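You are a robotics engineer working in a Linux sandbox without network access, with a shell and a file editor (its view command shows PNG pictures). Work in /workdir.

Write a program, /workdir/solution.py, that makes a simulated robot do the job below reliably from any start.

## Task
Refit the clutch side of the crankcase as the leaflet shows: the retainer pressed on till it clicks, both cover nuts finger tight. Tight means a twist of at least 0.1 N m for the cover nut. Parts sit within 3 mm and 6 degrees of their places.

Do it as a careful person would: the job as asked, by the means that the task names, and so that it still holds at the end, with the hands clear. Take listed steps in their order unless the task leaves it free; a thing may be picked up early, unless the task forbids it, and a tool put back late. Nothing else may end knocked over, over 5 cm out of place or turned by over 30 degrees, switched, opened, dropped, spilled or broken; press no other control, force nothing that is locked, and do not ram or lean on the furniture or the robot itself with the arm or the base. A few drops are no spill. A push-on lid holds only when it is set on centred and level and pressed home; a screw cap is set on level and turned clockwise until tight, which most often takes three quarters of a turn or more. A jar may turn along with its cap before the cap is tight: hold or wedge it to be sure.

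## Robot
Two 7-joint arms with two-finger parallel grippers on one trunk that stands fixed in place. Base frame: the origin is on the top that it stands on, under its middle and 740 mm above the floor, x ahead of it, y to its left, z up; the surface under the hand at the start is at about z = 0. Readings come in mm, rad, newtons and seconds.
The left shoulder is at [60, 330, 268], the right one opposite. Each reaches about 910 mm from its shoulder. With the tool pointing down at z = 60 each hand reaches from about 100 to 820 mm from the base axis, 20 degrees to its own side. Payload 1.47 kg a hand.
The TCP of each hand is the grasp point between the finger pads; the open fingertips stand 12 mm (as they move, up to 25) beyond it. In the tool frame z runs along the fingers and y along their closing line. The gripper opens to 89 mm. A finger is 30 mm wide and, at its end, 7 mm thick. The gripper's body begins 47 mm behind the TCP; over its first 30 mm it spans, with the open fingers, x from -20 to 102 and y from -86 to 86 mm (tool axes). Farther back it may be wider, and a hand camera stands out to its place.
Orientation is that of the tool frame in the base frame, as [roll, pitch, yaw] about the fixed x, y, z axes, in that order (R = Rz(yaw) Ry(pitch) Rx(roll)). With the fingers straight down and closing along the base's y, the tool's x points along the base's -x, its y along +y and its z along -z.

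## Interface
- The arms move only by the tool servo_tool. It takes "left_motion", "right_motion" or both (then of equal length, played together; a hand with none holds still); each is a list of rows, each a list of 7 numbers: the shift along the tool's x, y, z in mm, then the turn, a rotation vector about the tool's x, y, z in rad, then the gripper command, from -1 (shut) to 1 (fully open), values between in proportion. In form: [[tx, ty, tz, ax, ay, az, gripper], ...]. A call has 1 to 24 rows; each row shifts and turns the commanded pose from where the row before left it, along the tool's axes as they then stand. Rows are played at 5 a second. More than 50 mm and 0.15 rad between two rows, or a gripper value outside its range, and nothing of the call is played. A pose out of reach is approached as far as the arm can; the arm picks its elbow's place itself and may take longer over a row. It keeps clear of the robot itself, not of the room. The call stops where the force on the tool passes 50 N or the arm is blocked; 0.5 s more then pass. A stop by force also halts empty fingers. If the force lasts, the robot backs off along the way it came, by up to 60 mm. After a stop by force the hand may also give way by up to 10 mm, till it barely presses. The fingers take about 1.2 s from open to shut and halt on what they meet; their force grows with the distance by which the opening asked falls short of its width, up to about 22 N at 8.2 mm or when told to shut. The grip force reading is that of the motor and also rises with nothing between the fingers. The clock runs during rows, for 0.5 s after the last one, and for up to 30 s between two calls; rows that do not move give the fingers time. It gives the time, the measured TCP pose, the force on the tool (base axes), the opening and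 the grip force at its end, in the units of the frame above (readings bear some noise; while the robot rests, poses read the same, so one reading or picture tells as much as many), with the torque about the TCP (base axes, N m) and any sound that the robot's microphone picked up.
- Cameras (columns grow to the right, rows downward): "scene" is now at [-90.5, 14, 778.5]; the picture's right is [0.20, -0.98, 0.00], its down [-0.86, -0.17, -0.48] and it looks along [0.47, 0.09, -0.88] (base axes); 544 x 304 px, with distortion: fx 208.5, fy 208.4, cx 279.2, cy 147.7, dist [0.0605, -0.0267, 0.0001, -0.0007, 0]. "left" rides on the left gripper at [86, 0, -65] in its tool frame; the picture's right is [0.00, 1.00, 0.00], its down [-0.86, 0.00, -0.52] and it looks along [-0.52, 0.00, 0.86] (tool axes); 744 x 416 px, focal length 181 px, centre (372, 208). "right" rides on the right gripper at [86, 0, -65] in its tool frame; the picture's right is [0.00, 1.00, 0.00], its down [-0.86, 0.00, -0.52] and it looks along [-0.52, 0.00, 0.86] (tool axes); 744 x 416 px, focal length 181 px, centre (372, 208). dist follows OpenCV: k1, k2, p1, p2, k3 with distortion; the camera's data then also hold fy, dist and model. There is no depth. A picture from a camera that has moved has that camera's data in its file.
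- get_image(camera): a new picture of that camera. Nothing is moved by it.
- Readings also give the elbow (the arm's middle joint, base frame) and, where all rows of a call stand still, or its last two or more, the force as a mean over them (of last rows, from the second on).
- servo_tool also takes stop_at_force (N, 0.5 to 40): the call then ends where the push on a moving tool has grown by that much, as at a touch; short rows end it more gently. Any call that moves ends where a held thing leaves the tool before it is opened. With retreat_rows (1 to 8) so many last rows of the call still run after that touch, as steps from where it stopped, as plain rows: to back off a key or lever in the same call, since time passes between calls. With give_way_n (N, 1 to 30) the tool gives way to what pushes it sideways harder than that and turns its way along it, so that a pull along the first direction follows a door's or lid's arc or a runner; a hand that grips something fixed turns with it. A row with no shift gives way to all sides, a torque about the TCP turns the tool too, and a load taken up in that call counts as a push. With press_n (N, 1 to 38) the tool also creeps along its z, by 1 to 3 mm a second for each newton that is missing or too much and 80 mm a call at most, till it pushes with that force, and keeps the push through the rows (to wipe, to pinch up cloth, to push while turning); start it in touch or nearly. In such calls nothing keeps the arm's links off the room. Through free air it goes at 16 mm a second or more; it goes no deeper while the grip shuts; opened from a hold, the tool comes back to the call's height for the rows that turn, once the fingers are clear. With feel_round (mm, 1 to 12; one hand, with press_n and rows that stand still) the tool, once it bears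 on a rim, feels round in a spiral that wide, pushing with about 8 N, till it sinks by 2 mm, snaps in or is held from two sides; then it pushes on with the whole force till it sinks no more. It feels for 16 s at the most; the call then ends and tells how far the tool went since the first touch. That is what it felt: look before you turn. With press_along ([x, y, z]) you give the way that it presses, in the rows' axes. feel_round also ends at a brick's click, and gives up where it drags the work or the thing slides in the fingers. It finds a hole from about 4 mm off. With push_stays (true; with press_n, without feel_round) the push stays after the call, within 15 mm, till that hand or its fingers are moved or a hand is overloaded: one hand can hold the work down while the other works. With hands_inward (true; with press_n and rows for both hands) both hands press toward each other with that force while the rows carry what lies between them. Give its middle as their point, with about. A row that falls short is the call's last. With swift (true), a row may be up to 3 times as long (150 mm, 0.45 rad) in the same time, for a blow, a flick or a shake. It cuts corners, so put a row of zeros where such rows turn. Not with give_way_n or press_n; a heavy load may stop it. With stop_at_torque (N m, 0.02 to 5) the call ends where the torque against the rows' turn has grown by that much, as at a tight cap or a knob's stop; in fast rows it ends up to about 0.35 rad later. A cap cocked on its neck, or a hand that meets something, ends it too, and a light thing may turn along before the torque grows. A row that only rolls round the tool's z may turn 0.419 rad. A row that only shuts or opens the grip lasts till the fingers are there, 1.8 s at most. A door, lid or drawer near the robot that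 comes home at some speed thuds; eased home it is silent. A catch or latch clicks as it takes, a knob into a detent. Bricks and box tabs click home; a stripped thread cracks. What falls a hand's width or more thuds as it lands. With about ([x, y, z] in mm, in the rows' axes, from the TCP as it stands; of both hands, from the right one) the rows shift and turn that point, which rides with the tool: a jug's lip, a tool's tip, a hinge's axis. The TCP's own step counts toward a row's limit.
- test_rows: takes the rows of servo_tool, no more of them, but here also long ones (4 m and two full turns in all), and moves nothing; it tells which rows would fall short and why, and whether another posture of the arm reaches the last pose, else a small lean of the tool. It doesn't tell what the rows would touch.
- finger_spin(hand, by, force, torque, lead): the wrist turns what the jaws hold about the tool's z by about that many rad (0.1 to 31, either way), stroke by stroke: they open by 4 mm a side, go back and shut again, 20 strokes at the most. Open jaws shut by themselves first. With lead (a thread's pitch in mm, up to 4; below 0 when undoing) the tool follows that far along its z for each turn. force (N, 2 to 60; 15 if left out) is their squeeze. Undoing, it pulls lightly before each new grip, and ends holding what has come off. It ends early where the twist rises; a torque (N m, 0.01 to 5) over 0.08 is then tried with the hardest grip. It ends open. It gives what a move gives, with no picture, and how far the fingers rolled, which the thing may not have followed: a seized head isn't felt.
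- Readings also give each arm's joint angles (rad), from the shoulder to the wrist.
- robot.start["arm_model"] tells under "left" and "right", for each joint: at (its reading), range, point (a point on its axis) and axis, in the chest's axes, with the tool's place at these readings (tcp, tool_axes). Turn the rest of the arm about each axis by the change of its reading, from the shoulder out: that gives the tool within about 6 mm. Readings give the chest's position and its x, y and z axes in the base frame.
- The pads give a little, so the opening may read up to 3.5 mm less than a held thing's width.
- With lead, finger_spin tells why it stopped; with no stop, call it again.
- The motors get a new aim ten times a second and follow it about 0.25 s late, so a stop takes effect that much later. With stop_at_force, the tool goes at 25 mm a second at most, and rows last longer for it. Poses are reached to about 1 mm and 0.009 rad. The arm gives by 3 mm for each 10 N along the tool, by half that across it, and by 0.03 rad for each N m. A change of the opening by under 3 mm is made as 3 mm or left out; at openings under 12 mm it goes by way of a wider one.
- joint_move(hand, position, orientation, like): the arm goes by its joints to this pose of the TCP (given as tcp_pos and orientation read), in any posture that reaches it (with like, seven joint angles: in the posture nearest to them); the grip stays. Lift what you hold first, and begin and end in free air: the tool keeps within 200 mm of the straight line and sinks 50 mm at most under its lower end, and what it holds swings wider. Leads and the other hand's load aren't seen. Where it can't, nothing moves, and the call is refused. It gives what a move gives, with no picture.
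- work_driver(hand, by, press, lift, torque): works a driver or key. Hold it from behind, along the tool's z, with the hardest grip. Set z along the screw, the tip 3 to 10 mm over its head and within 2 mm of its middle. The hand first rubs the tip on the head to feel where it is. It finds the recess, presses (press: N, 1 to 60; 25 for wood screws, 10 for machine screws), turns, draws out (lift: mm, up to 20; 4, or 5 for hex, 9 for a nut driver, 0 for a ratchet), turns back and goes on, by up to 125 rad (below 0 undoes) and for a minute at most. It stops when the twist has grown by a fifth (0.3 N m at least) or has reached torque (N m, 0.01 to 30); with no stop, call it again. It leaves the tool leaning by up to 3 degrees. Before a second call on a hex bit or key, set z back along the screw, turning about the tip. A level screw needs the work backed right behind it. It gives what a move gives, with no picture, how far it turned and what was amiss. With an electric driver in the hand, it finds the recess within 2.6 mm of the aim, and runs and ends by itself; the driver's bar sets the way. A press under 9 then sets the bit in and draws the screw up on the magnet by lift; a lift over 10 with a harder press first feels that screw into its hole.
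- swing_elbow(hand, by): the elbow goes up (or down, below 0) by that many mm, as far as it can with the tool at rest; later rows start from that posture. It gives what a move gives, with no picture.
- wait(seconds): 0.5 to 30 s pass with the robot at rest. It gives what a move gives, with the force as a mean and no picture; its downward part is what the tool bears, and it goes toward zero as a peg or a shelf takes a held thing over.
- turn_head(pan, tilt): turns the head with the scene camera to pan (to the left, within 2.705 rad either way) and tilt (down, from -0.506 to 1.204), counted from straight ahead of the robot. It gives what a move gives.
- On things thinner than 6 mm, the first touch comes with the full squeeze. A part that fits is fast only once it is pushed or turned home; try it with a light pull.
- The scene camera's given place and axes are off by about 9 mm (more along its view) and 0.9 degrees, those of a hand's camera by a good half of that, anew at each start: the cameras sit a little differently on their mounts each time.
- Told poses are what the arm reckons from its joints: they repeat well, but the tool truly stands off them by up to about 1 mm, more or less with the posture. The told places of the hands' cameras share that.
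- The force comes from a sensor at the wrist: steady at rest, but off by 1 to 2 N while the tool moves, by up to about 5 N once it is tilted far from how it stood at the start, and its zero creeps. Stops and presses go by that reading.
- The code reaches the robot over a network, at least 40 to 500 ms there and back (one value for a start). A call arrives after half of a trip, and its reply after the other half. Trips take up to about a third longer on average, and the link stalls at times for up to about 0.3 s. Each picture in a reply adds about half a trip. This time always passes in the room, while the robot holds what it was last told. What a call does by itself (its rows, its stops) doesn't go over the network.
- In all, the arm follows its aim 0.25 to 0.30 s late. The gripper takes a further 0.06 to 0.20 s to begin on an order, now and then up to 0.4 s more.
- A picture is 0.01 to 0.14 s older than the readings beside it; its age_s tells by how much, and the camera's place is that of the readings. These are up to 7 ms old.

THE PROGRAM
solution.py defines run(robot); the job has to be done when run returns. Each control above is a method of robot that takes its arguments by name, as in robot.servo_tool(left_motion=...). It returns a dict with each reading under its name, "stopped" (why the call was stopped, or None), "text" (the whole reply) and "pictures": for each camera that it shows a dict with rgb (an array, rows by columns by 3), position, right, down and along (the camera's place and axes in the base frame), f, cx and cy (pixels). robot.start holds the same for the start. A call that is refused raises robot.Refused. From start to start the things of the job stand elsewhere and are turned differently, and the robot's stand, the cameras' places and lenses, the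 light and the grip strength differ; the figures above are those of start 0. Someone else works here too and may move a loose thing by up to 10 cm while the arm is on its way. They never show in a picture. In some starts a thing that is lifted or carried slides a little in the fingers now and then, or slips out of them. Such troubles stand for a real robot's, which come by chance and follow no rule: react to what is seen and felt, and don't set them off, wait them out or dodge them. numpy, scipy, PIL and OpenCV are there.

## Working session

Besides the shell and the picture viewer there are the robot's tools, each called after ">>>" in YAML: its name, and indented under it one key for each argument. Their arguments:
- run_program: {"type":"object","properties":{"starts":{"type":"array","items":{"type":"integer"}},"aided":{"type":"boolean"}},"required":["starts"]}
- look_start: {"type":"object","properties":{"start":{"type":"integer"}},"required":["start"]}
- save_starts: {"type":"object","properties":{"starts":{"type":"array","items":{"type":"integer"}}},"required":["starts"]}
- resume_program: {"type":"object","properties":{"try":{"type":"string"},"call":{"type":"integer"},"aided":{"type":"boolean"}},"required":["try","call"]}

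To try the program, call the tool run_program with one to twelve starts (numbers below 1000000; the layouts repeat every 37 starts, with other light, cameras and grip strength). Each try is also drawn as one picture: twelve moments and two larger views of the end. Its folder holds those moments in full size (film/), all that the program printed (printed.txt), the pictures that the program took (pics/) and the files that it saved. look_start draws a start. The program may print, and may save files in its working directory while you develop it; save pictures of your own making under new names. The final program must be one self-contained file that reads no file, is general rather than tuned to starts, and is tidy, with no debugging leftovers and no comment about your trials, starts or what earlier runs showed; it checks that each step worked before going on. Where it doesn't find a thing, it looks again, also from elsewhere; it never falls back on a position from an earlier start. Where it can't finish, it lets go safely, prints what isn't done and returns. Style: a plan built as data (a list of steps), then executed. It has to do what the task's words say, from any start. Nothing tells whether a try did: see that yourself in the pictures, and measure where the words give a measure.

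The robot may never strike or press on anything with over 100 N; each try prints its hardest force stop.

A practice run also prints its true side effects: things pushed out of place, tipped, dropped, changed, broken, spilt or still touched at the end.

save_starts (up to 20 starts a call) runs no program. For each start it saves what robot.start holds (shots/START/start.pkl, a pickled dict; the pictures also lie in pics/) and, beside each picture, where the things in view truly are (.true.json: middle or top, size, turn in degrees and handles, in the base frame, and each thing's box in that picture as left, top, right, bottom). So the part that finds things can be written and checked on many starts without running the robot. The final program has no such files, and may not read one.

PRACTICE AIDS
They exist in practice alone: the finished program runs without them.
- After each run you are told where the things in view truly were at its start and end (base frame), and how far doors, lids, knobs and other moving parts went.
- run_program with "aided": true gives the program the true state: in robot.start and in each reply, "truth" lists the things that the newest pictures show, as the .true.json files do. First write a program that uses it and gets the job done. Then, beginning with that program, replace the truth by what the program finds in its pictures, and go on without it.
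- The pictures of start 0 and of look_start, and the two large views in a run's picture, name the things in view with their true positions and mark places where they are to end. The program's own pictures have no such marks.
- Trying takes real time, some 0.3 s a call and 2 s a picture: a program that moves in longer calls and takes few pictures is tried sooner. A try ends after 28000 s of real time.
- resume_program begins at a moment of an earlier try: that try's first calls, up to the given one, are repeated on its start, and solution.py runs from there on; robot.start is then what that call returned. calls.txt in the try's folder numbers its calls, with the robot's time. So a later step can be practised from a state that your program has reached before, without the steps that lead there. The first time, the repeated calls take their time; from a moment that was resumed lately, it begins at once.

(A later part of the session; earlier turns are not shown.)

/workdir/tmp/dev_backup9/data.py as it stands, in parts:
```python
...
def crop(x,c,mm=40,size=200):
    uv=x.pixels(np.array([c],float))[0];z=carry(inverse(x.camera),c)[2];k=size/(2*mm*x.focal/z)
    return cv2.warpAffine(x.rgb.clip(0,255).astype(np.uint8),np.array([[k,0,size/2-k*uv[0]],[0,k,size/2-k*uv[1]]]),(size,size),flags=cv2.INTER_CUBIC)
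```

```bash
cd /workdir/dev; grep -v '#dbg' p10_job.py | sed -n 1,330p
```

```text
from p9_grip import *
#---
# ---------------------------------------------------------------- the job

@dataclass(eq=False)
class Step:
    name: str
    part: Part
    seat: tuple                              # where the part's foot belongs, on the crankcase
    entry: float                             # the foot's height where it meets the shaft or stud
    finish: str                              # "slide", "click" or "screw"
    feeler: tuple                            # where (x), how far open and how high the fingers feel it
    engaged: float = 0.0                     # a height of the foot below which nothing can catch it
    drop: float = 0.0                        # how far above its seat it may be let go
    keyed: bool = False                      # whether it has to be turned like the part before it


PLAN = [
    Step("needle bearing on the shaft", BEARING, (0, 0, 66.3), 84.5, "slide", (0, 13, 81), 76),
    Step("clutch drum on the bearing", DRUM, (0, 0, 55), 71, "slide", (0, 32, 69), 65),
    Step("rim sprocket on the splines", SPROCKET, (0, 0, 69), 84.5, "slide", (0, 29, 78), 76.5, keyed=True),
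    Step("retainer pressed on", RETAINER, (0, 0, 81), 84.5, "click", (0, 0, 91)),
    Step("side plate on the studs", PLATE, (90, 0, 70), 103, "slide", (90, 33, 72), 87, drop=9),
    Step("cover on the studs", COVER, (0, 0, 72), 103, "slide", (90, 24, 95), 84),
    Step("first cover nut tight", NUT, (STUDS[0], 0, 95), 103, "screw", (STUDS[0], 9, 107)),
    Step("second cover nut tight", NUT, (STUDS[1], 0, 95), 103, "screw", (STUDS[1], 9, 107)),
]
MOST_TRIES = 8
THREAD_PITCH = 1.25
TWISTS = (0.15,) * 4 + (0.125,) * 4          # N m; the lesser is for a grip that slips at the greater


def step_before(step):
    return PLAN[PLAN.index(step) - 1] if step is not PLAN[0] else None


class Fitter:
    def __init__(self, robot, bench):
        self.robot, self.bench, self.room = robot, bench, bench.room
        self.fitted = {}                     # by step: the pose of its part
        self.tries = dict.fromkeys(PLAN, 0)
        self.failed = []                     # tool poses at which a grip came to nothing
        self.shoved = []                     # a step for each time that its part was shoved
        self.doubted = None                  # a step whose part may have been disturbed since
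        self.rejected = None                 # a step whose part has failed its check
        self.stuck = None                    # a step whose part has withstood a pull

    @property
    def hand(self):
        return self.bench.hand

    # ------------------------------------------------------------ picking up and setting down

    def seats(self, step):
        """All poses at which the step's part is at home."""
        case, period = self.bench.case, step.part.period
        if step.part is NUT or not period:
            period = np.pi / 12
        turn = heading(self.fitted[step_before(step)][:, 0]) - heading(case[:, 0]) if step.keyed else 0
        return np.array([case @ frame(step.seat, UP * (turn + yaw)) for yaw in np.arange(0, 6.28, period)])

    def seat_efforts(self, step, grips, slack=1):
        """For each grip and each seat, how hard it is to set the part there."""
        tools = (self.seats(step)[None] @ grips[:, None]).reshape(-1, 4, 4)
        efforts = self.room.without(step).effort(self.hand, tools, [step.part.width + 9], -step.drop - slack)
        return efforts.reshape(len(grips), -1)

    def can_reach(self, tool, above, opening=None, then=()):
        route = self.room.route(self.hand, shifted(tool, above * UP), opening)
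        return route is not None and self.hand.can_follow(route, tool, *then)

    def grips(self, step, pose, direct):
        """The grips that keep clear of everything, the best first."""
        hand, room, part = self.hand, self.room.without(step), step.part
        flat = lies_flat(part, pose, self.bench.ground)
        grips, widths, spares, costs = pinches_on(part) if flat else grips_on(part, pose)
        tools = pose @ grips
        direct = direct & (widths == part.width) & (part.oblong or (tilt_of(pose) < LEVEL) & (grips[:, 2, 2] < -0.999))
        costs += hand.strain(tools)
        for failed in self.failed:
            costs += 1.5 * (norm(tools[:, :3, 3] - failed[:3, 3]) < 25) * (tools[:, :3, 1] @ failed[:3, 1]) ** 8
        order = np.argsort(costs + DETOUR * ~direct)[:np.isfinite(costs).sum()]
        for first in range(0, len(order), 1200):
            batch = order[first:first + 1200]
            efforts = np.full((len(batch), 2), np.inf)
            for width in np.unique(widths[batch]):
                same = widths[batch] == width
                for narrow in (0, 1):
                    openings = width + 2, width + JAW_PLAY / (1 + narrow)
                    efforts[same, narrow] = room.effort(hand, tools[batch[same]], openings, -3 if flat else 1.2) + narrow
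            total, later = costs[batch] + efforts.min(1), np.full(len(batch), np.inf)
            hopeful = [k for k in np.argsort(total) if direct[batch[k]] and np.isfinite(total[k])][:300]
            if hopeful:
                later[hopeful] = self.seat_efforts(step, grips[batch[hopeful]]).min(1)
            total += np.where(np.isfinite(later), later, DETOUR + later.min(initial=DETOUR))
            for k in unlike(tools[batch], total, 10):
                best = batch[k]
                opening = widths[best] + JAW_PLAY / (1 + efforts[k].argmin())
                yield Grip(inverse(grips[best]), widths[best], opening, spares[best], flat, later[k] < np.inf)

    def choose_grip(self, step, pose, direct):
        """The best grip that the arm can get to, if there is any."""
        grips = self.grips(step, pose, direct)
        return next((grip for grip in grips if self.can_reach(pose @ inverse(grip.held), 35, grip.opening)), None)

    def fetch(self, step, pose):
        """Has the other hand bring a part into the open, if it can get at it."""
        bench = self.bench
        if norm((pose[:3, 3] - bench.helper.shoulder)[:2]) > 760:
            return False
        bench.work_with(bench.helper, pose[:3, 3])
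        if grip := self.choose_grip(step, pose, False):
            self.take_hold(step, pose, [], grip)
            self.lift_off(step)
            self.set_down(step)
        moved = grip is not None or self.shove(step, pose)
        bench.work_with(bench.worker)
        return moved

    def shove(self, step, pose):
        """Slides a cornered part with the shut fingertips to where there is room to grip it;
        failing that, from the second try on, to anywhere more in the open."""
        hand, room, part, shoulder = self.hand, self.room.without(step), step.part, self.bench.worker.shoulder
        push_first = (tilt_of(pose) > LEVEL) != self.shoved.count(step) % 2
        shifts, upturned = shoves_for(part, pose, room, shoulder), on_its_back(part, pose)
        for fussy, strokes, shift in product((True, False)[:self.tries[step]],
                                             (pushes, drags) if push_first else (drags, pushes), shifts):
            stages, costs = strokes(part, pose, shift, room)
            costs = costs.copy()
            for stage in stages:
                open_yet = np.isfinite(costs)
                costs[open_yet] += room.effort(hand, stage[open_yet], [0], 0) * 3 / len(stages)
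            middle = carry(pose, part.middle) + shift
            turn = pose[:3, :3] if upturned else UP * heading(pose[:, 0])
            end = part.resting(np.r_[middle[:2], room.height(middle)], turn)
            holds = self.hoists(step, end) if upturned else self.grips(step, end, False)
            outward = upturned or shift @ (middle - shoulder) > 0
            if not np.isfinite(costs).any() or not (next(holds, None) if fussy else outward):
                continue
            for k in unlike(stages[0], costs, 6):
                if self.can_reach(stages[0][k], 30, 0, then=[stages[-1][k]]):
                    self.room.travel(hand, shifted(stages[0][k], 30 * UP), 0, rest=4)
                    hand.sink(shifted(stages[0][k], -8 * UP), 2.5)
                    self.press(4, shifted(hand.pose, shift), stop_at_force=15)
                    hand.rise(30, step=8)
                    self.shoved.append(step)
                    self.bench.lay(step, end)
                    return True
        return False

    def hoists(self, step, pose):
        """The ways of hoisting the upturned cover that keep clear, the easiest first; each with its way down,
        and with the pose in the tool at which the cover may come to hang."""
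        place, room = frame(carry(pose, TAIL), UP * heading(-pose[:, 0])), self.room.without(step)
        ways = [(place @ up, down, inverse(up[-1]) @ HANGING) for up, down in turnovers()]
        efforts = np.array([room.effort(self.hand, way[0], [TAIL_WIDTH + JAW_PLAY], 0).mean() for way in ways])
        efforts += 0.3 * np.arange(len(ways))
        yield from (ways[k] for k in np.argsort(efforts) if np.isfinite(efforts[k]))

    def turn_over(self, step, pose):
        """Turns the cover right side up if it has fallen on its back."""
        hand, opening = self.hand, TAIL_WIDTH + JAW_PLAY
        for up, down, hanging in self.hoists(step, pose) if on_its_back(step.part, pose) else ():
            if self.can_reach(up[0], 35, opening, then=up[-1:]):
                self.take_hold(step, pose, [], Grip(inverse(up[0]) @ pose, TAIL_WIDTH, opening, 5, False, False))
                hand.load = Load(COVER, hand.load.held, TAIL_WIDTH - 12, (hanging,))
                hand.play(up[1:], stop_at_force=12)
                self.lay_down(step, down)
                return True
        return False

    def lay_down(self, step, way):
        """Lays the hanging cover down right side up, on a bare spot with room for the tool's way."""
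        hand, room = self.hand, self.room
        turns = [frame(turn=UP * yaw) for yaw in np.arange(12) * np.pi / 6]
        spots, gaps = self.bench.bare_spots([carry(turn @ LAID_DOWN, COVER.hull) for turn in turns])
        places = np.concatenate([shifted(np.tile(turn, (len(spots), 1, 1)), spots) for turn in turns])
        costs = (np.where(gaps > 4, np.maximum(45 - gaps, 0) / 10, np.inf).ravel()
                 + norm(places[:, :3, 3] - hand.pose[:3, 3]) / 200 + sum(hand.strain(places @ tool) for tool in way[::3]))
        for k in unlike(places, costs, 25):
            tools = places[k] @ way
            clear = np.isfinite(room.effort(hand, tools, [FULL_OPENING], 0)).all()
            if clear and self.can_reach(tools[0], 0, then=tools[::-5][::-1]):
                break
        else:
            raise Mishap("there is no place to lay it down")
        room.travel(hand, tools[0])
        hand.load = None
        self.bench.lay(step, places[k] @ LAID_DOWN)
        if not hand.play(tools[1:], stop_at_force=12):
            hand.sink(shifted(hand.pose, -hand.pose[2, 3] * UP), 2.5)
        self.let_go(2 * JAW_PLAY)

    def seen_again(self, part, pose, shots):
        """The pose of a resting part, corrected by a new picture, and its likeness there.
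        The helper, whose camera is not calibrated, goes by what the other camera saw."""
        if self.hand is self.bench.helper:
            return pose, 1.0
        shot = self.hand.look()
        if tilt_of(pose) < LEVEL:
            seen = refine(part.shape, pose, [shot], (2, 2, 0, 0, 0, 0.05 * bool(part.period)))
        else:
            seen = refine(part.shape, pose, shots + [shot], (2, 2, 2, 0.05, 0.05, 0.05))
        return seen, likeness(part, seen, [shot])

    def take_hold(self, step, pose, shots, grip):
        hand, bench, part = self.hand, self.bench, step.part
        self.room.travel(hand, shifted(pose @ inverse(grip.held), 35 * UP), grip.opening, rest=2)
        pose, score = self.seen_again(part, pose, shots)
        if score < 0.3 * SURE and tilt_of(pose) < UPTURNED:
            raise Mishap("it is no longer where it was")
        tool = pose @ inverse(grip.held)
        self.failed.append(tool)
        free = hand.sink(shifted(tool, 22 * UP), 4, 5) and hand.sink(shifted(tool, 8 * UP), 4, 5) and hand.sink(tool)
        if not free:
            hand.rise(max(tip_reach(grip.width) - tip_reach(grip.opening), 0) + 0.4)
            if hand.pose[2, 3] - tool[2, 3] > grip.spare + 1:
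                raise Mishap("something is in the fingers' way")
        if grip.scrapes:
            self.press(6)
        hand.set_opening(0)
        if not part.width - 3.5 - 2 * grip.scrapes < hand.opening < grip.width + 3.5:
            hand.set_opening(grip.opening)
            raise Mishap("the fingers missed it")
        self.failed.pop()
        across = hand.pose[:3, 1]
        pose = shifted(pose, across * ((hand.pose @ grip.held - pose)[:3, 3] @ across))
        pose = self.seen_again(part, pose, shots)[0]
        hand.load = Load(part, inverse(hand.pose) @ pose, min(hand.opening, part.width))
        bench.lay(step, None)

    def lift_off(self, step):
        pose = self.hand.pose @ self.hand.load.held
        if not self.hand.rise(25, step=5, stop_at_force=15):
            self.bench.lay(step, pose)
            self.let_go()
            self.stuck = step
            raise Mishap("it does not come free")

    def set_down(self, step):
        """Sets the held part down level, on a bare spot where it is easy to grip."""
        hand, room, load = self.hand, self.room, self.hand.load
        case, shoulder = self.bench.case, self.bench.worker.shoulder
        ways = [(load.part.resting(np.zeros(3), (pointing_down((0, 0, 0), yaw, lean) @ load.held)[:3, :3]), tilt)
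                for yaw, (lean, tilt) in product(np.arange(12) * np.pi / 6, load.leans())]
        spots, gaps = self.bench.bare_spots([carry(part, load.part.hull) for part, _ in ways])
        out = (spots - shoulder)[:, :2]
        tools, costs = [], []
        for (part, tilt), gap in zip(ways, gaps):
            tools.append(shifted(np.tile(part @ inverse(load.held), (len(spots), 1, 1)), spots))
            turn = wrap(heading(part[:, 0]) - np.arctan2(out[:, 1], out[:, 0])
                        - heading(case[:, 0]) + heading(case[:3, 3] - shoulder))
            costs.append(np.maximum(45 - gap, 0) / 10 + 9 * (gap < 4) + np.abs(norm(out) - 420) / 200
                         + norm(spots - hand.pose[:3, 3]) / 400 + norm(spots - case[:3, 3]) / 300
                         + load.part.oblong * np.abs(turn) + 15 * tilt)
        tools = np.concatenate(tools)
        costs = np.concatenate(costs) + room.effort(hand, shifted(tools, 20 * UP), [FULL_OPENING], 0)
        for k in unlike(tools, costs, 15):
            if self.can_reach(tools[k], 25):
                break
        else:
            raise Mishap("there is no place to set it down")
        room.travel(hand, shifted(tools[k], 25 * UP))
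        hand.sink(shifted(tools[k], -4 * UP), 2.5)
        self.bench.lay(step, hand.pose @ load.held)
        self.let_go(JAW_PLAY)

    def let_go(self, play=9.0):
        self.hand.load = None
        self.hand.set_opening(self.hand.opening + play)
        self.hand.rise(30, step=8)

    # ------------------------------------------------------------ fitting

    def foot(self):
        return (self.hand.pose @ self.hand.load.held)[2, 3]

    def lower(self, height, aim=None):
        """Lowers the held part, in line with a tool pose, until its foot is this high. Tells whether it touched."""
        aim = self.hand.pose if aim is None else aim
        free = self.hand.sink(shifted(aim, UP * (height - (aim @ self.hand.load.held)[2, 3])))
        return not free

    def press(self, force, end=None, **options):
        """Presses straight down, perhaps on the way to another pose. Tells whether something clicked."""
        way = [] if end is None else [self.hand.pose] * 2 + straight(self.hand.pose, end, 4)
        self.hand.play(way, rest=3, press_n=force, press_along=[float(x) for x in -self.hand.pose[2, :3]], **options)
        return "snap" in self.hand.reply["text"] or "click" in self.hand.reply["text"]

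    def line_up(self, step):
        """Brings the held part right over its seat. Gives the tool's pose for the seat."""
        hand, load, part = self.hand, self.hand.load, step.part
        above, grip, seats = step.entry - step.seat[2] + 10, inverse(load.held), self.seats(step)
        for k in unlike(seats, self.seat_efforts(step, grip[None], slack=4)[0], 8):
            if self.can_reach(seats[k] @ grip, above):
                break
        else:
            raise Mishap("the seat is out of reach with this grip")
        self.room.travel(hand, shifted(seats[k] @ grip, above * UP), rest=2)
        shot = hand.look()
        carried = hand.pose @ load.held
        seen = as_carried(part, carried, shot)
        case = refine(CASE, self.bench.case, [shot], (1, 1, 0, 0, 0, 0.003))
        slid = norm(seen[:3, 3] - carried[:3, 3]) > 2.5 and not part.oblong
        if slid or likeness(part, seen, [shot]) < (0.4 if part.oblong else 0.13) * (1 - 0.13 * self.tries[step]):
            raise Mishap("it has shifted in the fingers")
        load.held = inverse(hand.pose) @ seen
        aim = case @ inverse(self.bench.case) @ seats[k] @ inverse(load.held)
        hand.sink(shifted(aim, (above - 7) * UP), 4, 5)
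        return aim

    def slide(self, step, aim):
        """Lowers the part over its shaft or studs, and feels for the way in where it catches."""
        self.lower(step.seat[2] - 1, aim)
        for force, width, height in ((8, 3, step.seat[2] + step.drop + 3), (10, 4, step.engaged), (12, 5, step.engaged)):
            if self.foot() > height:
                self.press(force, feel_round=width)
                self.lower(step.seat[2] - 1)
        if self.foot() > step.engaged:
            raise Mishap("it does not go on")
        self.let_go()

    def click(self, step, aim):
        self.lower(step.seat[2], aim)
        if not (self.press(16) or self.press(18, feel_round=3) or self.press(22, feel_round=4)):
            raise Mishap("no click was heard")
        self.let_go()

    def spin(self, way, **options):
        """Turns the nut in the fingers, clockwise if way is 1. Gives the reason if it ended early."""
```

```bash
cd /workdir/runs; sed -n 178,262p 078_start1090/calls.txt | awk '{printf "%s:%s:%s ", $1,$2,substr($4,1,5)}'; echo; ls 078_start1085/pics | grep png | tr '\n' ' '; python - <<'E'
from PIL import Image,ImageDraw
import glob
def sheet(run,ids,out):
    W=Image.new('RGB',(1488,416*((len(ids)+2)//3)))
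    for k,i in enumerate(ids):
        im=Image.open(f'{run}/pics/{i:03d}_left.png').convert('RGB').crop((124,0,620,416)); ImageDraw.Draw(im).text((5,5),str(i),fill='yellow')
        W.paste(im,(496*(k%3),416*(k//3)))
    W.save(out)
sheet('078_start1090',[197,206,210,243,248,266,276,279,308],'/workdir/tmp/s1090.png')
fs=sorted(glob.glob('078_start1085/pics/*_left.png'))
sheet('078_start1085',[int(f.split('/')[-1][:3]) for f in fs[-3:]],'/workdir/tmp/s1085.png')
E
```

```text
178:335.9:get_i 179:339.5:test_ 180:339.6:test_ 181:339.7:test_ 182:339.8:test_ 183:343.4:servo 184:348.5:servo 185:350.4:servo 186:352.2:servo 187:353.9:servo 188:355.2:servo 189:356.8:test_ 190:358.4:servo 191:360.7:servo 192:362.9:servo 193:365.5:servo 194:369.2:servo 195:374.6:servo 196:375.5:servo 197:377.1:servo 198:379.4:servo 199:381.5:servo 200:382.8:servo 201:384.6:servo 202:386.5:servo 203:388.3:servo 204:389.8:servo 205:394.5:servo 206:394.7:test_ 207:398.6:servo 208:398.7:get_i 209:399.9:test_ 210:405.4:servo 211:407.0:swing 212:407.1:get_i 213:409.4:test_ 214:414.7:servo 215:415.8:swing 216:415.9:get_i 217:416.1:test_ 218:417.4:servo 219:417.5:get_i 220:417.7:test_ 221:420.0:servo 222:420.1:get_i 223:429.0:test_ 224:430.9:servo 225:431.0:get_i 226:432.8:test_ 227:437.2:servo 228:438.6:swing 229:438.7:get_i 230:442.0:test_ 231:447.5:servo 232:448.3:servo 233:451.7:servo 234:455.7:servo 235:457.4:servo 236:457.6:test_ 237:459.3:servo 238:459.4:get_i 239:460.4:test_ 240:465.9:servo 241:466.0:get_i 242:468.2:test_ 243:473.6:servo 244:474.5:servo 245:474.6:get_i 246:474.8:test_ 247:476.1:servo 248:476.2:get_i 249:476.4:test_ 250:478.6:servo 251:479.7:swing 252:479.8:get_i 253:486.8:test_ 254:489.1:servo 255:489.2:get_i 256:490.4:test_ 257:495.7:servo 258:497.0:swing 259:497.1:get_i 260:502.5:test_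 261:508.0:servo 262:510.7:servo 
000_left.png 000_right.png 000_scene.png 006_left.png 009_left.png 012_left.png 017_left.png 020_left.png 024_left.png 028_left.png 031_left.png 035_left.png 039_left.png 045_left.png 049_left.png 053_left.png 059_left.png 064_left.png 073_left.png 082_left.png 086_left.png 089_left.png 095_left.png 100_left.png 107_left.png 115_left.png 119_left.png 122_left.png 128_left.png 132_left.png 142_left.png 150_left.png 153_left.png 156_left.png 162_left.png 170_left.png 173_left.png 177_left.png 180_left.png 183_left.png 186_left.png 192_left.png 201_left.png 205_left.png 214_left.png 217_left.png 226_left.png 229_left.png 238_left.png 241_left.png 249_left.png 252_left.png 261_left.png 264_left.png 
```

View /workdir/tmp/s1090.png

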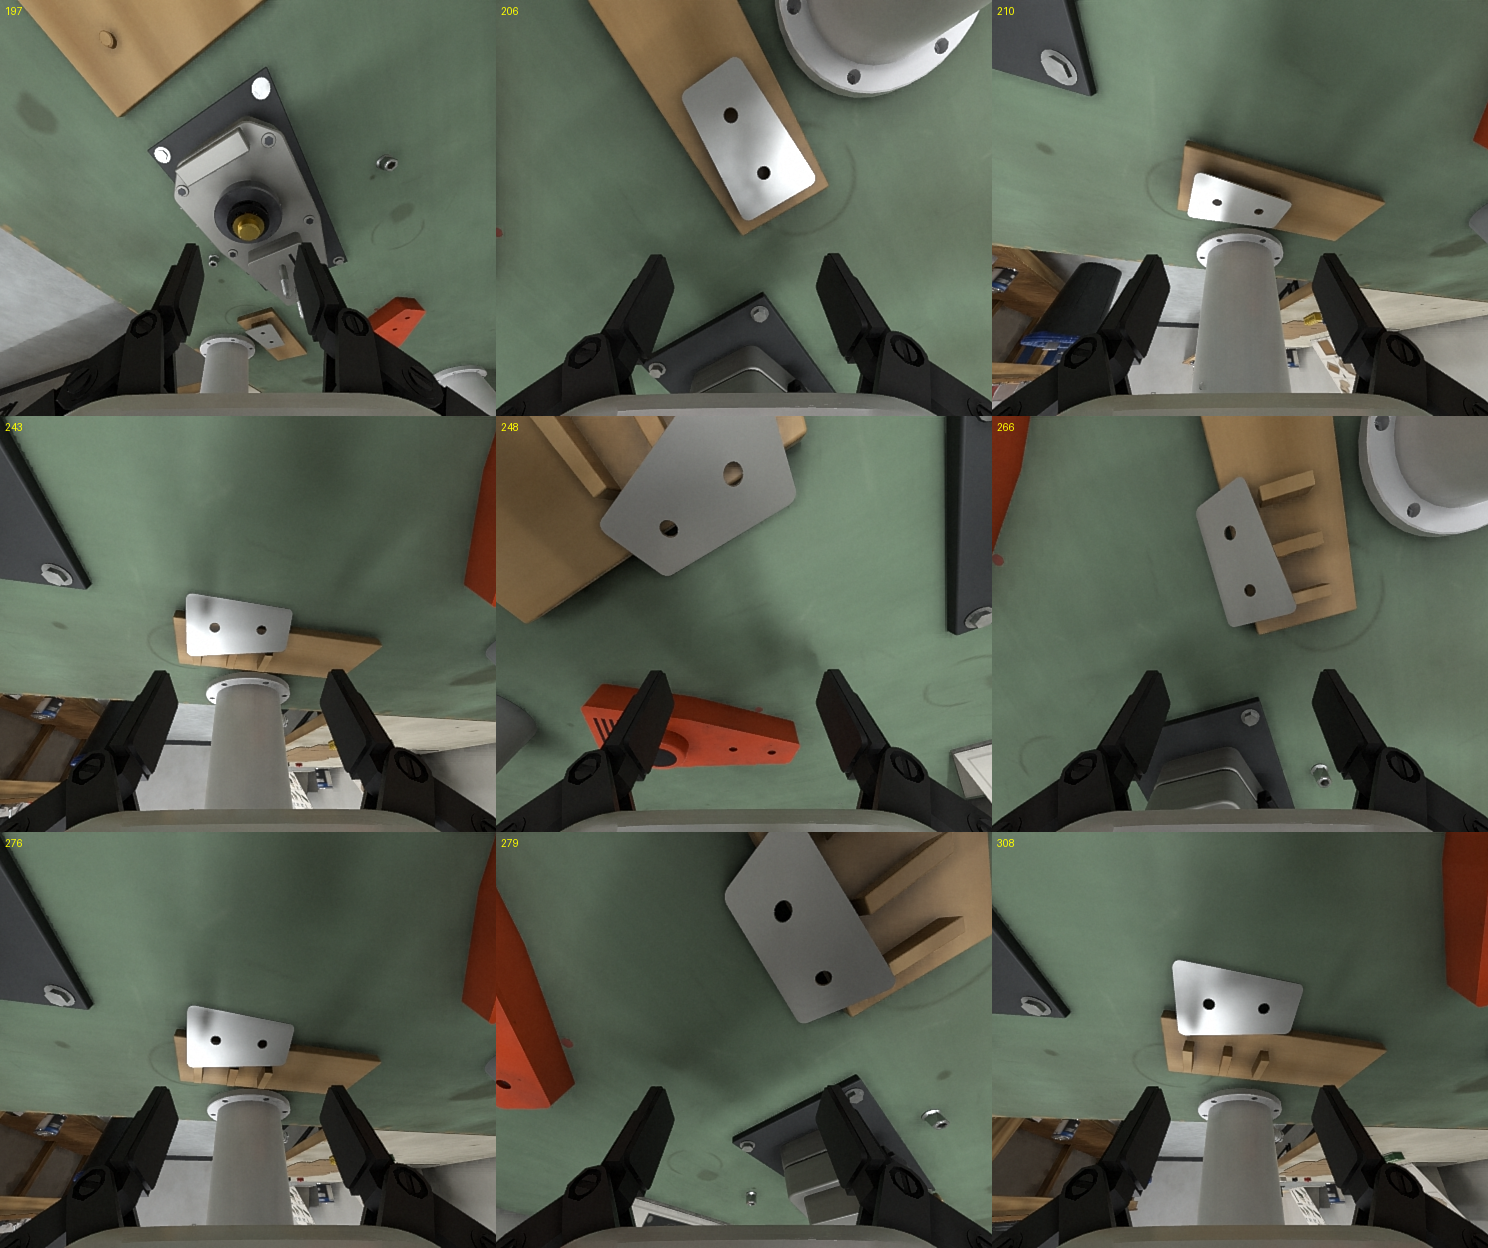

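View /workdir/tmp/s1085.png

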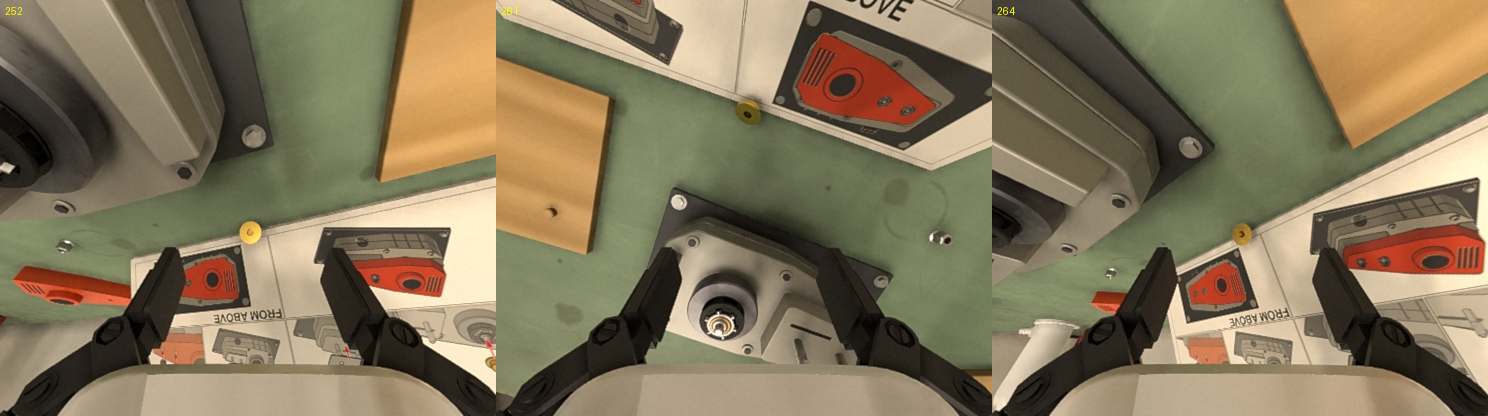

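```bash
cd /workdir/dev; cat t_wall.py; cat data.py | head -60; grep -n "def leaflet_bulk" -A14 p*.py; grep -n "ON_STAND =" -B1 -A4 p*.py; grep -v '#dbg' p5_room.py | sed -n 1,215p
```

```text
from off import *
VERB[0]=False
b,f,m=bench(26);h=b.hand
for s_ in PLAN[:5]:
    b.lay(s_,None);b.fix(s_,s_.part.shape,b.case@frame(s_.seat),s_.part.shape)
b.lay(PLAN[5],b.case@frame((319.4,56.8,0)))
b.lay(PLAN[6],frame((385,-449,0)));b.lay(PLAN[7],frame((209,-346,0)))
for wy in (480,500):
  h.wall=b.case@frame((0,wy,0))
  h.joints=np.zeros(7);h.opening=h.asked=89
  def go(end,tag,opening=None):
    r=b.room.route(h,end,opening)
    room,bend=h.posture(np.array([h.pose,*r]))
    print('  %-10s'%tag,h.to_arm(end).round(2),'n',len(r),'room start %.0f min %.0f end %.0f'%(room[0],room.min(),room[-1]),'bend %.2f'%bend.min())
    h.pose=end;h.joints[6]=h.sense*h.to_arm(end)[3]
  b.room.travel=lambda hand,end,opening=None,rest=1:go(end,'travel',opening)
  class S: pass
  def look():
    s=S();s.camera=h.pose@MOUNT;return s
  h.look=look
  print('wall',wy)
  for st in PLAN[5:]:
   for start in (pointing_down(carry(b.case,(90,0,130)),heading(b.case[:,0])+np.pi),h.from_arm([400,-.28,460,0,0,0])):
    h.pose=start;h.joints[6]=h.sense*h.to_arm(start)[3];h.load=None
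    pose=b.loose[st];print(st.name,carry(inverse(b.case),pose[:3,3]).round(),pose[:3,3].round())
    shots=[]
    for k in range(2): shots.append(close_up(h,b.room,carry(pose,st.part.middle),[s for s in shots if s],165 if st.part is COVER else 115))
    g=f.choose_grip(st,pose,True)
    if g is None: print('  no grip');continue
    tool=pose@inverse(g.held);go(shifted(tool,35*UP),'hover',g.opening);print('     direct',g.direct,'room at grip %.0f, lifted %.0f'%tuple(h.posture(np.array([tool,shifted(tool,25*UP)]))[0]))
    h.pose=shifted(tool,25*UP);h.load=Load(st.part,g.held,g.width);b.lay(st,None)
    seats=f.seats(st);e=f.seat_efforts(st,inverse(g.held)[None],4)[0]
    if g.direct: go(shifted(seats[e.argmin()]@inverse(g.held),41*UP),'seat')
    b.lay(st,pose)
import sys;sys.path.insert(0,'/workdir/dev')
from lg import *
DIRS={}
for d in sorted(glob.glob('/workdir/runs/01[3-7]_*')):
    import os
    if os.path.exists(d+'/meta.pkl') and not d.endswith('014_start26') and not d.endswith('014_start10'): DIRS[int(d.split('start')[1])]=d
MOVED={24:'bearing',25:'cover',29:'drum',30:'cover',35:'retainer',4:'drum'}
def layout(s):
    d=DIRS[s];m=pickle.load(open(d+'/meta.pkl','rb'));h=H();m['shots']=[]
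    L=readlog(d);h.eye=L[-1]['eye'];h.name=L[-1]['hand'];h.shoulder=np.array([60,330. if h.name=='left' else -330,268]);m['hand']=h
    for l in L:
        x=mkshot(h,l['told'],l['rgb'],l['opening']);x.tag=l['tag'];x.opening=l['opening'];m['shots'].append(x)
    m['survey']=[x for x in m['shots'] if x.tag in('cal','survey')]
    m['parts']=[]
    for t in m['truth']:
        n=t['name'].split()[-1]
        if n in('board','leaflet'): continue
        c=np.array(t['centre']);ss=sorted([x for x in m['shots'] if x.tag==t['name']],key=lambda x:norm(x.camera[:3,3]-c))
        if n=='nut':
            other=[np.array(u['centre']) for u in m['truth'] if u['name']==t['name'] and u is not t]
            al=[x for x in m['shots'] if x.tag==t['name']]
            order=[u for u in m['truth'] if u['name']==t['name']]
            if len(al)==2*len(order): k=[u is t for u in order].index(True);ss=al[2*k:2*k+2]
            else: ss=[x for x in ss if norm(x.camera[:3,3]-c)<200][:2]
        m['parts'].append((n,t,ss))
    return m
def crop(x,c,mm=40,size=200):
    uv=x.pixels(np.array([c],float))[0];z=carry(inverse(x.camera),c)[2];k=size/(2*mm*x.focal/z)
    return cv2.warpAffine(x.rgb.clip(0,255).astype(np.uint8),np.array([[k,0,size/2-k*uv[0]],[0,k,size/2-k*uv[1]]]),(size,size),flags=cv2.INTER_CUBIC)
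p2_shapes.py:51:def leaflet_bulk():
p2_shapes.py-52-    """Origin under the middle of the page's lower edge, y toward the back."""
p2_shapes.py-53-    shape = Shape(1)
p2_shapes.py-54-    for front in np.arange(0, 150, 6.0):
p2_shapes.py-55-        shape.block(rectangle(-211, 211, front - 2, 195), 0, min(8 + (front + 6) * np.tan(PAGE_LEAN), 266))
p2_shapes.py-56-    return shape
p2_shapes.py-57-
p2_shapes.py-58-
p2_shapes.py-59-def needle_bearing():
p2_shapes.py-60-    shape = Shape(1.4).rod(7.6, 0, 13.9)
p2_shapes.py-61-    return shape.circle(7.85, 13.8, dark=LIGHT).circle(6.1, 13.8, dark=DARK).circle(7.8, 0).circle(5.95, 0)
p2_shapes.py-62-
p2_shapes.py-63-
p2_shapes.py-64-def clutch_drum():
p2_shapes.py-65-    shape = Shape(2.0).rod(29.9, 0, 13.8).circle(28.9, 13.8).circle(29.9, 0, dark=DARK)
p3_vision.py-245-PAGE_EDGES = Shape(8).block(PAGE, -4, 0).outline(PAGE, 0, LIGHT, 3)
p3_vision.py:246:ON_STAND = frame((0, 0, 4), (PAGE_LEAN, 0, 0))
p3_vision.py-247-
p3_vision.py-248-
p3_vision.py-249-def find_leaflet(case, shots):
p3_vision.py-250-    """The pose of the leaflet, which stands behind the crankcase and faces it.
from p4_hand import *
#---
# ---------------------------------------------------------------- keeping clear

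CELL, CORNER, CELLS = 2.0, np.array([-400.0, -1200.0]), (800, 1200)
MARGINS = (2, 5, 10, 15, 22)                 # by which obstacles are widened, level by level
LOWEST_FLIGHT, TOO_TALL = 42.0, 400.0


def finger_points(opening):
    profile = ((0, 0), (3.5, 0), (7, 0), (7, 8), (12, 17), (12, 28), (20, 38), (0, 10), (0, 22))
    return np.array([(x, side * (opening / 2 + out), tip_reach(opening) - back)
                     for x in np.linspace(-15, 15, 9) for side in (1, -1) for out, back in profile])


def body_points(opening):
    half, tip = opening / 2, tip_reach(opening)
    links = [(x, side * (half + out), tip - back) for x in (-16, 0, 16) for side in (1, -1)
             for out, back in ((12, 46), (26, 54), (36, 62))]
    body = [(x, y, z) for xs, z in (((-20, 0, 20), -46), ((-38, 38), -76), ((-38, 38), -125))
            for x in xs for y in np.linspace(-54, 54, 7)]
    camera = [(x, y, z) for x, z, half in ((48, -72, 26), (66, -72, 26), (84, -61, 19), (102, -60, 19), (106, -90, 26))
              for y in np.linspace(-half, half, 4)]
    wrist = [(x, y, z) for x, y in polygon(48, 8) for z in (-170, -215, -260)]
    return np.array(links + body + camera + wrist)


def carry_all(poses, points):
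    return points @ poses[:, :3, :3].transpose(0, 2, 1) + poses[:, None, :3, 3]


class Room:
    """What stands where on the bench, kept as maps of height."""

    def __init__(self, things=()):
        self.things, self._maps = dict(things), {}

    def put(self, name, shape, pose):
        self.things[name], self._maps = (shape, pose), {}

    def remove(self, name):
        if self.things.pop(name, None):
            self._maps = {}

    def without(self, *names):
        return Room({name: thing for name, thing in self.things.items() if name not in names})

    def map(self, level):
        """Heights, widened by the level's margin. The arms get none: the robot keeps clear of itself."""
        if None not in self._maps:
            solids = [carry(pose, [(*corner, z) for corner in corners for z in (foot, top)])
                      for shape, pose in self.things.values() for corners, foot, top in shape.solids]
            heights = self._maps[None] = np.zeros(CELLS, np.float32)
            for points in sorted(solids, key=lambda points: points[:, 2].max()):
                hull = cv2.convexHull(np.round((points[:, 1::-1] - CORNER[::-1]) / CELL * 16).astype(np.int32))
                cv2.fillConvexPoly(heights, hull, float(points[:, 2].max()), shift=4)
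        if level not in self._maps:
            widened = cv2.dilate(self.without(*SIDES).map(None), disc(MARGINS[level] / CELL))
            self._maps[level] = np.maximum(widened, self._maps[None])
        return self._maps[level]

    def height(self, points, level=None):
        cell = np.clip(np.rint((points[..., :2] - CORNER) / CELL).astype(int), 0, np.subtract(CELLS, 1))
        return self.map(level)[cell[..., 0], cell[..., 1]]

    def gap(self, points, level):
        return (points[..., 2] - self.height(points, level)).min(-1)

    def headroom(self, hand, poses, opening, level, wide):
        """How far the hand could sink from each pose before it meets something: the fingers
        with the margin of one level, the rest of the hand and its arm with a wider one."""
        wrist = hand.wrist(poses)[:, None]
        centres = wrist + np.linspace(0, 0.6, 5)[:, None] * (hand.shoulder - wrist)
        ball = np.r_[np.c_[polygon(45, 8), np.full(8, -25)], [(0, 0, -50)]]
        arm = (centres[:, :, None] + ball).reshape(len(poses), 5 * len(ball), 3)
        bulk = np.concatenate([carry_all(poses, body_points(opening)), arm], 1)
        return np.minimum(self.gap(carry_all(poses, finger_points(opening)), level), self.gap(bulk, wide) - 2)

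    def effort(self, hand, poses, openings, least):
        """How hard it is to work at each pose: infinite with less than the least headroom."""
        efforts = hand.strain(poses)
        for some in np.array_split(np.flatnonzero(np.isfinite(efforts)), len(poses) // 400 + 1):
            tight, roomy = (np.min([self.headroom(hand, poses[some], opening, *levels) for opening in openings], 0)
                            for levels in ((0, 1), (1, 3)))
            efforts[some] += np.where(tight > least, np.clip(-roomy / 4, 0, 1.2) + np.maximum(-tight / 5, 0), np.inf)
        return efforts

    def lift_for(self, hand, poses, opening):
        """How much higher each pose has to be to be passed through at speed."""
        points = finger_points(opening)
        gap = self.headroom(hand, poses, opening, 3, 4)
        if hand.load:
            outline = hand.load.outline()
            gap = np.minimum(gap, self.gap(carry_all(poses, outline), 4))
            points = np.vstack([points, outline])
        return np.maximum(np.maximum(16 - gap, LOWEST_FLIGHT - carry_all(poses, points)[..., 2].min(1)), 0)

    def route(self, hand, end, opening=None):
        """Poses that lead to `end`: by the plainest way that leaves the elbow room, else by the roomiest."""
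        openings = {hand.opening, hand.opening if opening is None else opening}
        turn = np.copysign(1.6, hand.state()[3] + hand.to_arm(end)[3])
        best, most = None, -np.inf
        for tuck in (None, (180,), (175, turn), (175, -turn), (260,), (340,)):
            route = self.flight(hand, hand.swing(end, tuck), openings)
            if route is not None:
                room = hand.posture(np.array([hand.pose, *route]))[0]
                if room.min() > min(40, room[0] - 5, room[-1] - 5):
                    return route
                if room.min() > most:
                    best, most = route, room.min()
        return best

    def flight(self, hand, poses, openings):
        """Poses that lead up, over the given ones and down to the last, no higher than need be."""
        end, lift = poses[-1].copy(), np.max([self.lift_for(hand, poses, each) for each in openings], 0)
        leaving = np.argmin(lift[:3] > TOO_TALL)         # the hand may start close by something tall
        lift[:leaving] = lift[leaving]
        if lift.max() > TOO_TALL:
            return None
        way = np.r_[0, np.cumsum(norm(np.diff(poses[:, :2, 3], axis=0)) + 8)]
        poses[:, 2, 3] = (poses[:, 2, 3] + lift - 0.6 * np.maximum(np.abs(way - way[:, None]) - 20, 0)).max(1)
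        corners = [hand.pose, *poses, end]
        return [pose for a, b in zip(corners, corners[1:]) if np.abs(a - b).max() > 1e-6
                for pose in straight(a, b, 40.0 if abs(a[2, 3] - b[2, 3]) < 30 else 30.0)] or [end]

    def travel(self, hand, end, opening=None, rest=1):
        """Goes to a pose in free air; the fingers take the new opening on the way."""
        route = self.route(hand, end, opening)
        if opening is not None:
            hand.asked = min(opening, FULL_OPENING)
        if route is None:
            raise Mishap("no way leads there")
        if not hand.follow(route, rest):
            hand.balked.append(end)
            reason = hand.reply["stopped"] or "the arm could not get there"
            raise Setback(reason) if "force" in reason else Mishap(reason)
        if rest:
            hand.raise_elbow(70)
        if hand.wrist_flipped():
            raise Mishap("the wrist has flipped over")

    def regroup(self, hand, bearing):
        """Brings the arm to its plainest posture: as far as it can by rows, then by its joints."""
        pose = hand.from_arm([400, bearing, 460, 0, 0, 0])
        route = self.route(hand, pose)
        if hand.wrist_flipped() or not (hand.can_follow(route) and hand.follow(route, 1)):
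            hand.rise(max(380 - hand.pose[2, 3], 0))
        if hand.pose[2, 3] > 230:
            hand.unwind(pose)


def disc(radius):
    ticks = np.arange(-int(radius), int(radius) + 1)
    return (np.hypot(ticks, ticks[:, None]) <= radius + 0.3).astype(np.uint8)
```

```bash
cd /workdir/dev; grep -v '#dbg' p10_job.py | sed -n 375,470p; grep -n "def can_follow" -B2 -A28 p4_hand.py; grep -n "def strain" -A22 p4_hand.py; grep -n "def work_with" -A28 p8_bench.py; ls -d ../runs/*_start17 ../runs/*_start54 ../runs/*_start91 ../runs/*_start1053 2>/dev/null; for r in ../runs/*_start1053 ../runs/*_start91 ../runs/*_start54; do echo $r; tail -4 $r/printed.txt | cut -c1-200; done
```

```text
        score = likeness(part, pose, [shot])
        hand.set_opening(opening)
        if hand.sink(shifted(tool, 5 * UP), 4, 5):
            hand.sink(shifted(tool, -4 * UP), 1)
        proud = hand.pose[2, 3] - tool[2, 3]
        hand.rise(115 - top, step=10)
        felt = proud > -3 or part is BEARING             # the fingertips may slip past its thin wall
        if score < 0.16 or not felt or proud > 2 or bench.is_bare_pad(part, pose, [shot]):
            self.rejected = step
            raise Mishap(f"the {part.name} does not sit right")
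        self.fitted[step] = frame(seat[:3, 3], pose[:3, :3])
        bench.lay(step, None)
        bench.fix(step, part.shape, self.fitted[step], part.shape)

    def is_home(self, step, pose):
        """Whether a part that was found on the crankcase needs no more than a check."""
        seats = self.seats(step)
        near = norm(seats[0, :3, 3] - pose[:3, 3]) < 3 and np.abs(seats - pose)[:, :3, :3].max((1, 2)).min() < 0.14
        return near and (step.finish == "slide" or step.finish == "click" and self.stuck is step)

    def pick_up(self, step, trust):
        """Takes a part for the step, setting it down and gripping it anew until it is held squarely.
        With `trust`, a part that is found at home or on its stud stays there. Tells whether it was lifted."""
        for _ in range(6):
            pose, shots = self.bench.locate(step)
            off_seat = norm((pose[:3, 3] - carry(self.bench.case, step.seat))[:2])
            at_seat = pose[2, 3] > 50 and off_seat < 15 + step.part.size[1] / 2
            on_stud = step.finish == "screw" and at_seat and off_seat < 3 and tilt_of(pose) < 0.25
            if tilt_of(pose) < LEVEL or on_stud:
                pose = frame(pose[:3, 3], UP * heading(pose[:, 0]))
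            if trust and self.is_home(step, pose):
                return False
            if self.doubted and not at_seat:
                doubted, self.doubted = self.doubted, None
                self.check(doubted)
                continue
            grip = self.choose_grip(step, pose, on_stud or not at_seat)
            if grip is None or sum(norm(tool[:3, 3] - pose[:3, 3]) < 60 for tool in self.failed) > 2:
                self.failed.clear()
                cramped = norm((pose[:3, 3] - self.hand.shoulder)[:2]) < 160
                means = (self.fetch, self.shove) if cramped else (self.shove, self.fetch)
                if not at_seat and any(move(step, pose) for move in (self.turn_over, *means)):
                    continue
            if grip is None:
                raise Mishap("no grip on it is in reach")
            self.take_hold(step, pose, shots, grip)
            if on_stud and trust and grip.direct:
                return False
            if on_stud:
                self.unscrew(step)
            self.lift_off(step)
            if grip.direct:
                return True
            self.set_down(step)
        raise Mishap("it could not be gripped squarely")

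    def fit(self, step):
        self.bench.work_with(self.bench.worker)
        if self.hand.wound_up():
            self.regroup()
        lifted = self.pick_up(step, trust=self.rejected is not step)
        if self.hand.load:
            self.rejected = None
            aim = self.line_up(step) if lifted else self.hand.pose
            self.doubted = step_before(step)
            self.bench.loose[step] = self.seats(step)[0]
            getattr(self, step.finish)(step, aim)
        self.check(step)
        self.doubted = None

    def regroup(self):
        self.room.regroup(self.hand, heading(self.bench.case[:3, 3] - self.hand.shoulder))

    def free_hand(self, step, afresh):
        """After a mishap: sets down what is still held, or notes where it fell, and backs off.
        With `afresh`, the arm goes back to its plainest posture."""
        hand = self.hand
        for ease in (lambda: self.lift_off(step), self.regroup, self.regroup):
            if hand.load and hand.holds() and not self.attempt(step.name, ease):
                self.attempt(step.name, lambda: self.set_down(step))
        if hand.load and not hand.holds():
            pose = hand.pose @ hand.load.held
            middle = carry(pose, step.part.middle)
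            self.bench.lay(step, step.part.resting(np.r_[middle[:2], self.bench.ground.height(middle)], pose[:3, :3]))
            hand.load = None
        elif hand.load:
            load, hand.load = hand.load, None
            hand.sink(shifted(hand.pose, -hand.pose[2, 3] * UP), 2.5)
            self.bench.lay(step, hand.pose @ load.held)
            self.let_go()
        hand.rise(30, step=10)
        if afresh:
            self.attempt(step.name, self.regroup)

    def attempt(self, name, action):
        """Carries out an action. Gives the trouble that ended it, if there was any."""
140-        return [[*map(float, step[:3, 3]), *map(float, rotvec(step)), grip] for step in steps]
141-
142:    def can_follow(self, route, *then):
143-        """Whether the arm can follow a route, and go on from its end to some more poses."""
144-        if route is None or any(ease.min() < min(ease[0], 0) for ease in self.posture(np.array([self.pose, *route, *then]))):
145-            log("  no route" if route is None else "  bad posture")  #dbg
146-            return False
147-        picked = np.unique(np.linspace(0, len(route) - 1, 24 - len(then)).round().astype(int))
148-        try:
149-            reply = self.robot.test_rows(**{self.name + "_motion": self.rows([*(route[k] for k in picked), *then])})
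150-        except self.robot.Refused:
151-            return False
152-        if "every row is in reach" not in reply["text"]: log("  test_rows", self.to_arm([route[-1], *then][-1]), self.joints, reply["text"][:200].replace("\n", " "))  #dbg
153-        return "every row is in reach" in reply["text"]
154-
155-    def play(self, poses, rest=1, **options):
156-        """Runs through the poses and rests for some rows. Tells whether it got to the end."""
157-        poses = list(poses) or [self.pose]
158-        rows = self.rows(poses + poses[-1:] * rest)
159-        for first in range(0, len(rows), 24):
160-            self.note(self.robot.servo_tool(**{self.name + "_motion": rows[first:first + 24]}, **options))
161-            if self.load and not self.holds():
162-                raise Mishap("it slipped out of the fingers")
163-            if self.reply["stopped"] or "out of reach" in self.reply["text"]:
164-                return False
165-        return norm(self.pose[:3, 3] - poses[-1][:3, 3]) < 8 and np.abs(self.pose - poses[-1])[:3, :3].max() < 0.06
166-
167-    def follow(self, poses, rest):
168-        """Plays a route; where the elbow can reach the wall, bit by bit and with an eye on it."""
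169-        passed = [self.pose]
170-        while self.room_at(self.shoulder) < UPPER_ARM:
102:    def strain(self, poses):
103-        """About 0 for poses that the arm takes with ease, infinite for those out of reach."""
104-        span, turn = norm(self.wrist(poses) - self.shoulder), np.abs(self.to_arm(poses)[..., 3])
105-        room, bend = self.posture(poses)
106-        cost = (np.maximum(190 - span, 0) / 70 + np.maximum(138 - span, 0) / 20 + np.maximum(span - 610, 0) / 50
107-                + 0.5 * (turn / MOST_TURN) ** 2 + 4 * np.maximum(0.33 - bend, 0) + np.maximum(60 - room, 0) / 25)
108-        for pose in self.balked:
109-            gaps = np.abs(poses - pose)
110-            cost += 3 * ((gaps[:, :3, :3].max((1, 2)) < 0.4) & (gaps[:, :3, 3].max(1) < 50))
111-        fits = (span > WRIST_NEAR) & (span < WRIST_FAR) & (turn < MOST_TURN) & (room > 5) & (bend > 0.12)
112-        return np.where(fits, cost, np.inf)
113-
114-    def state(self):
115-        """The present pose as the arm sees it, with the camera's turn counted as the wrist has it."""
116-        state, turn = self.to_arm(self.pose), self.sense * self.joints[6]
117-        state[3] = turn + wrap(state[3] - turn)
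118-        return state
119-
120-    def swing(self, end, tuck=None, step=30.0):
121-        """Poses from here to another round the shoulder, so the wrist never winds up.
122-        `tuck` gives a radius, and perhaps a turn of the camera, to keep on the way."""
123-        states = [self.state(), self.to_arm(end)]
124-        if tuck:
63:    def work_with(self, hand, spot=None):
64-        """Parks the other arm if that one was at work: stretched upward, with its narrow side to the spot.
65-        An arm rises and sinks close to its own shoulder, since it has to pass under the parked hand."""
66-        idle = self.hand
67-        for height in (300, 620) if idle is not hand else ():
68-            bearing = idle.first_bearing if spot is None else heading(spot - idle.shoulder)
69-            self.room.travel(idle, idle.from_arm([230, bearing, height, 0, 0, 0]))
70-        self.hand = hand
71-        for each in self.hands:
72-            self.room.put(each.name, ARM_FOOT if each is hand else IDLE_ARM, frame(each.shoulder * (1, 1, 0)))
73-        if idle is not hand:
74-            self.room.travel(hand, shifted(hand.pose, (300 - hand.pose[2, 3]) * UP))
75-
76-    def measure_case(self):
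77-        """Pictures of the crankcase from three sides, which give its pose and the camera's."""
78-        hand, middle = self.hand, carry(self.case, (50, 0, 0))
79-        for height, spread in ((230, 1.9), (250, 1.5)):
80-            shots = []
81-            for turn in np.array([spread, 0, -spread]) * (np.sign(hand.state()[3]) or 1):
82-                yaw = heading(middle - hand.shoulder) + turn
83-                pose = camera_at(middle + (50 * np.cos(yaw), 50 * np.sin(yaw), height), yaw, 0)
84-                if not shots:
85-                    self.room.travel(hand, frame((*pose[:2, 3], 350), pose[:3, :3]), rest=0)
86-                self.room.travel(hand, pose, rest=2)
87-                shots.append(hand.look())
88-            case = calibrate(hand, self.case, shots)
89-            log("cal", [agreement(CASE, case, [shot])[0] for shot in shots])  #dbg
90-            if min(agreement(CASE, case, [shot])[0] for shot in shots) > 0.45:
91-                self.case = case
../runs/016_start17
../runs/027_start54
../runs/028_start54
../runs/031_start91
../runs/063_start1053
../runs/063_start1053
side plate on the studs: something is in the fingers' way
side plate on the studs: something is in the fingers' way
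side plate on the studs: the fingers missed it
All is fitted and checked.
../runs/031_start91
All is fitted and checked.
../runs/027_start54
side plate on the studs: no grip on it is in reach
side plate on the studs: no grip on it is in reach
side plate on the studs: no grip on it is in reach
Not done: side plate on the studs; cover on the studs; first cover nut tight; second cover nut tight
../runs/028_start54
100 0 left hand would fall short: row 3, 4 (row 3: joint 2, 4 at its end (1 is at the shoulder); short by 36.0 mm and 0.0 rad; no clear posture reaches the last pose from here; it does with the tool t
100 1.24 left hand would fall short: row 3, 4 (row 3: the arm would meet the robot's body; short by 50.0 mm and 0.0 rad; no clear posture reaches the last pose from here)
moved [ 0.18 -0.78  0.18  2.38  0.12  1.52 -0.15] [-107.   351.3  513.1] [259.5   -0.45 329.5   -0.     0.    -0.  ] 14.5
moved [ 0.45 -0.76  0.    2.38  0.    1.52 -0.  ] [-87. 401. 517.] [259.72  -0.45 330.    -0.     0.    -0.  ] 15.6
```

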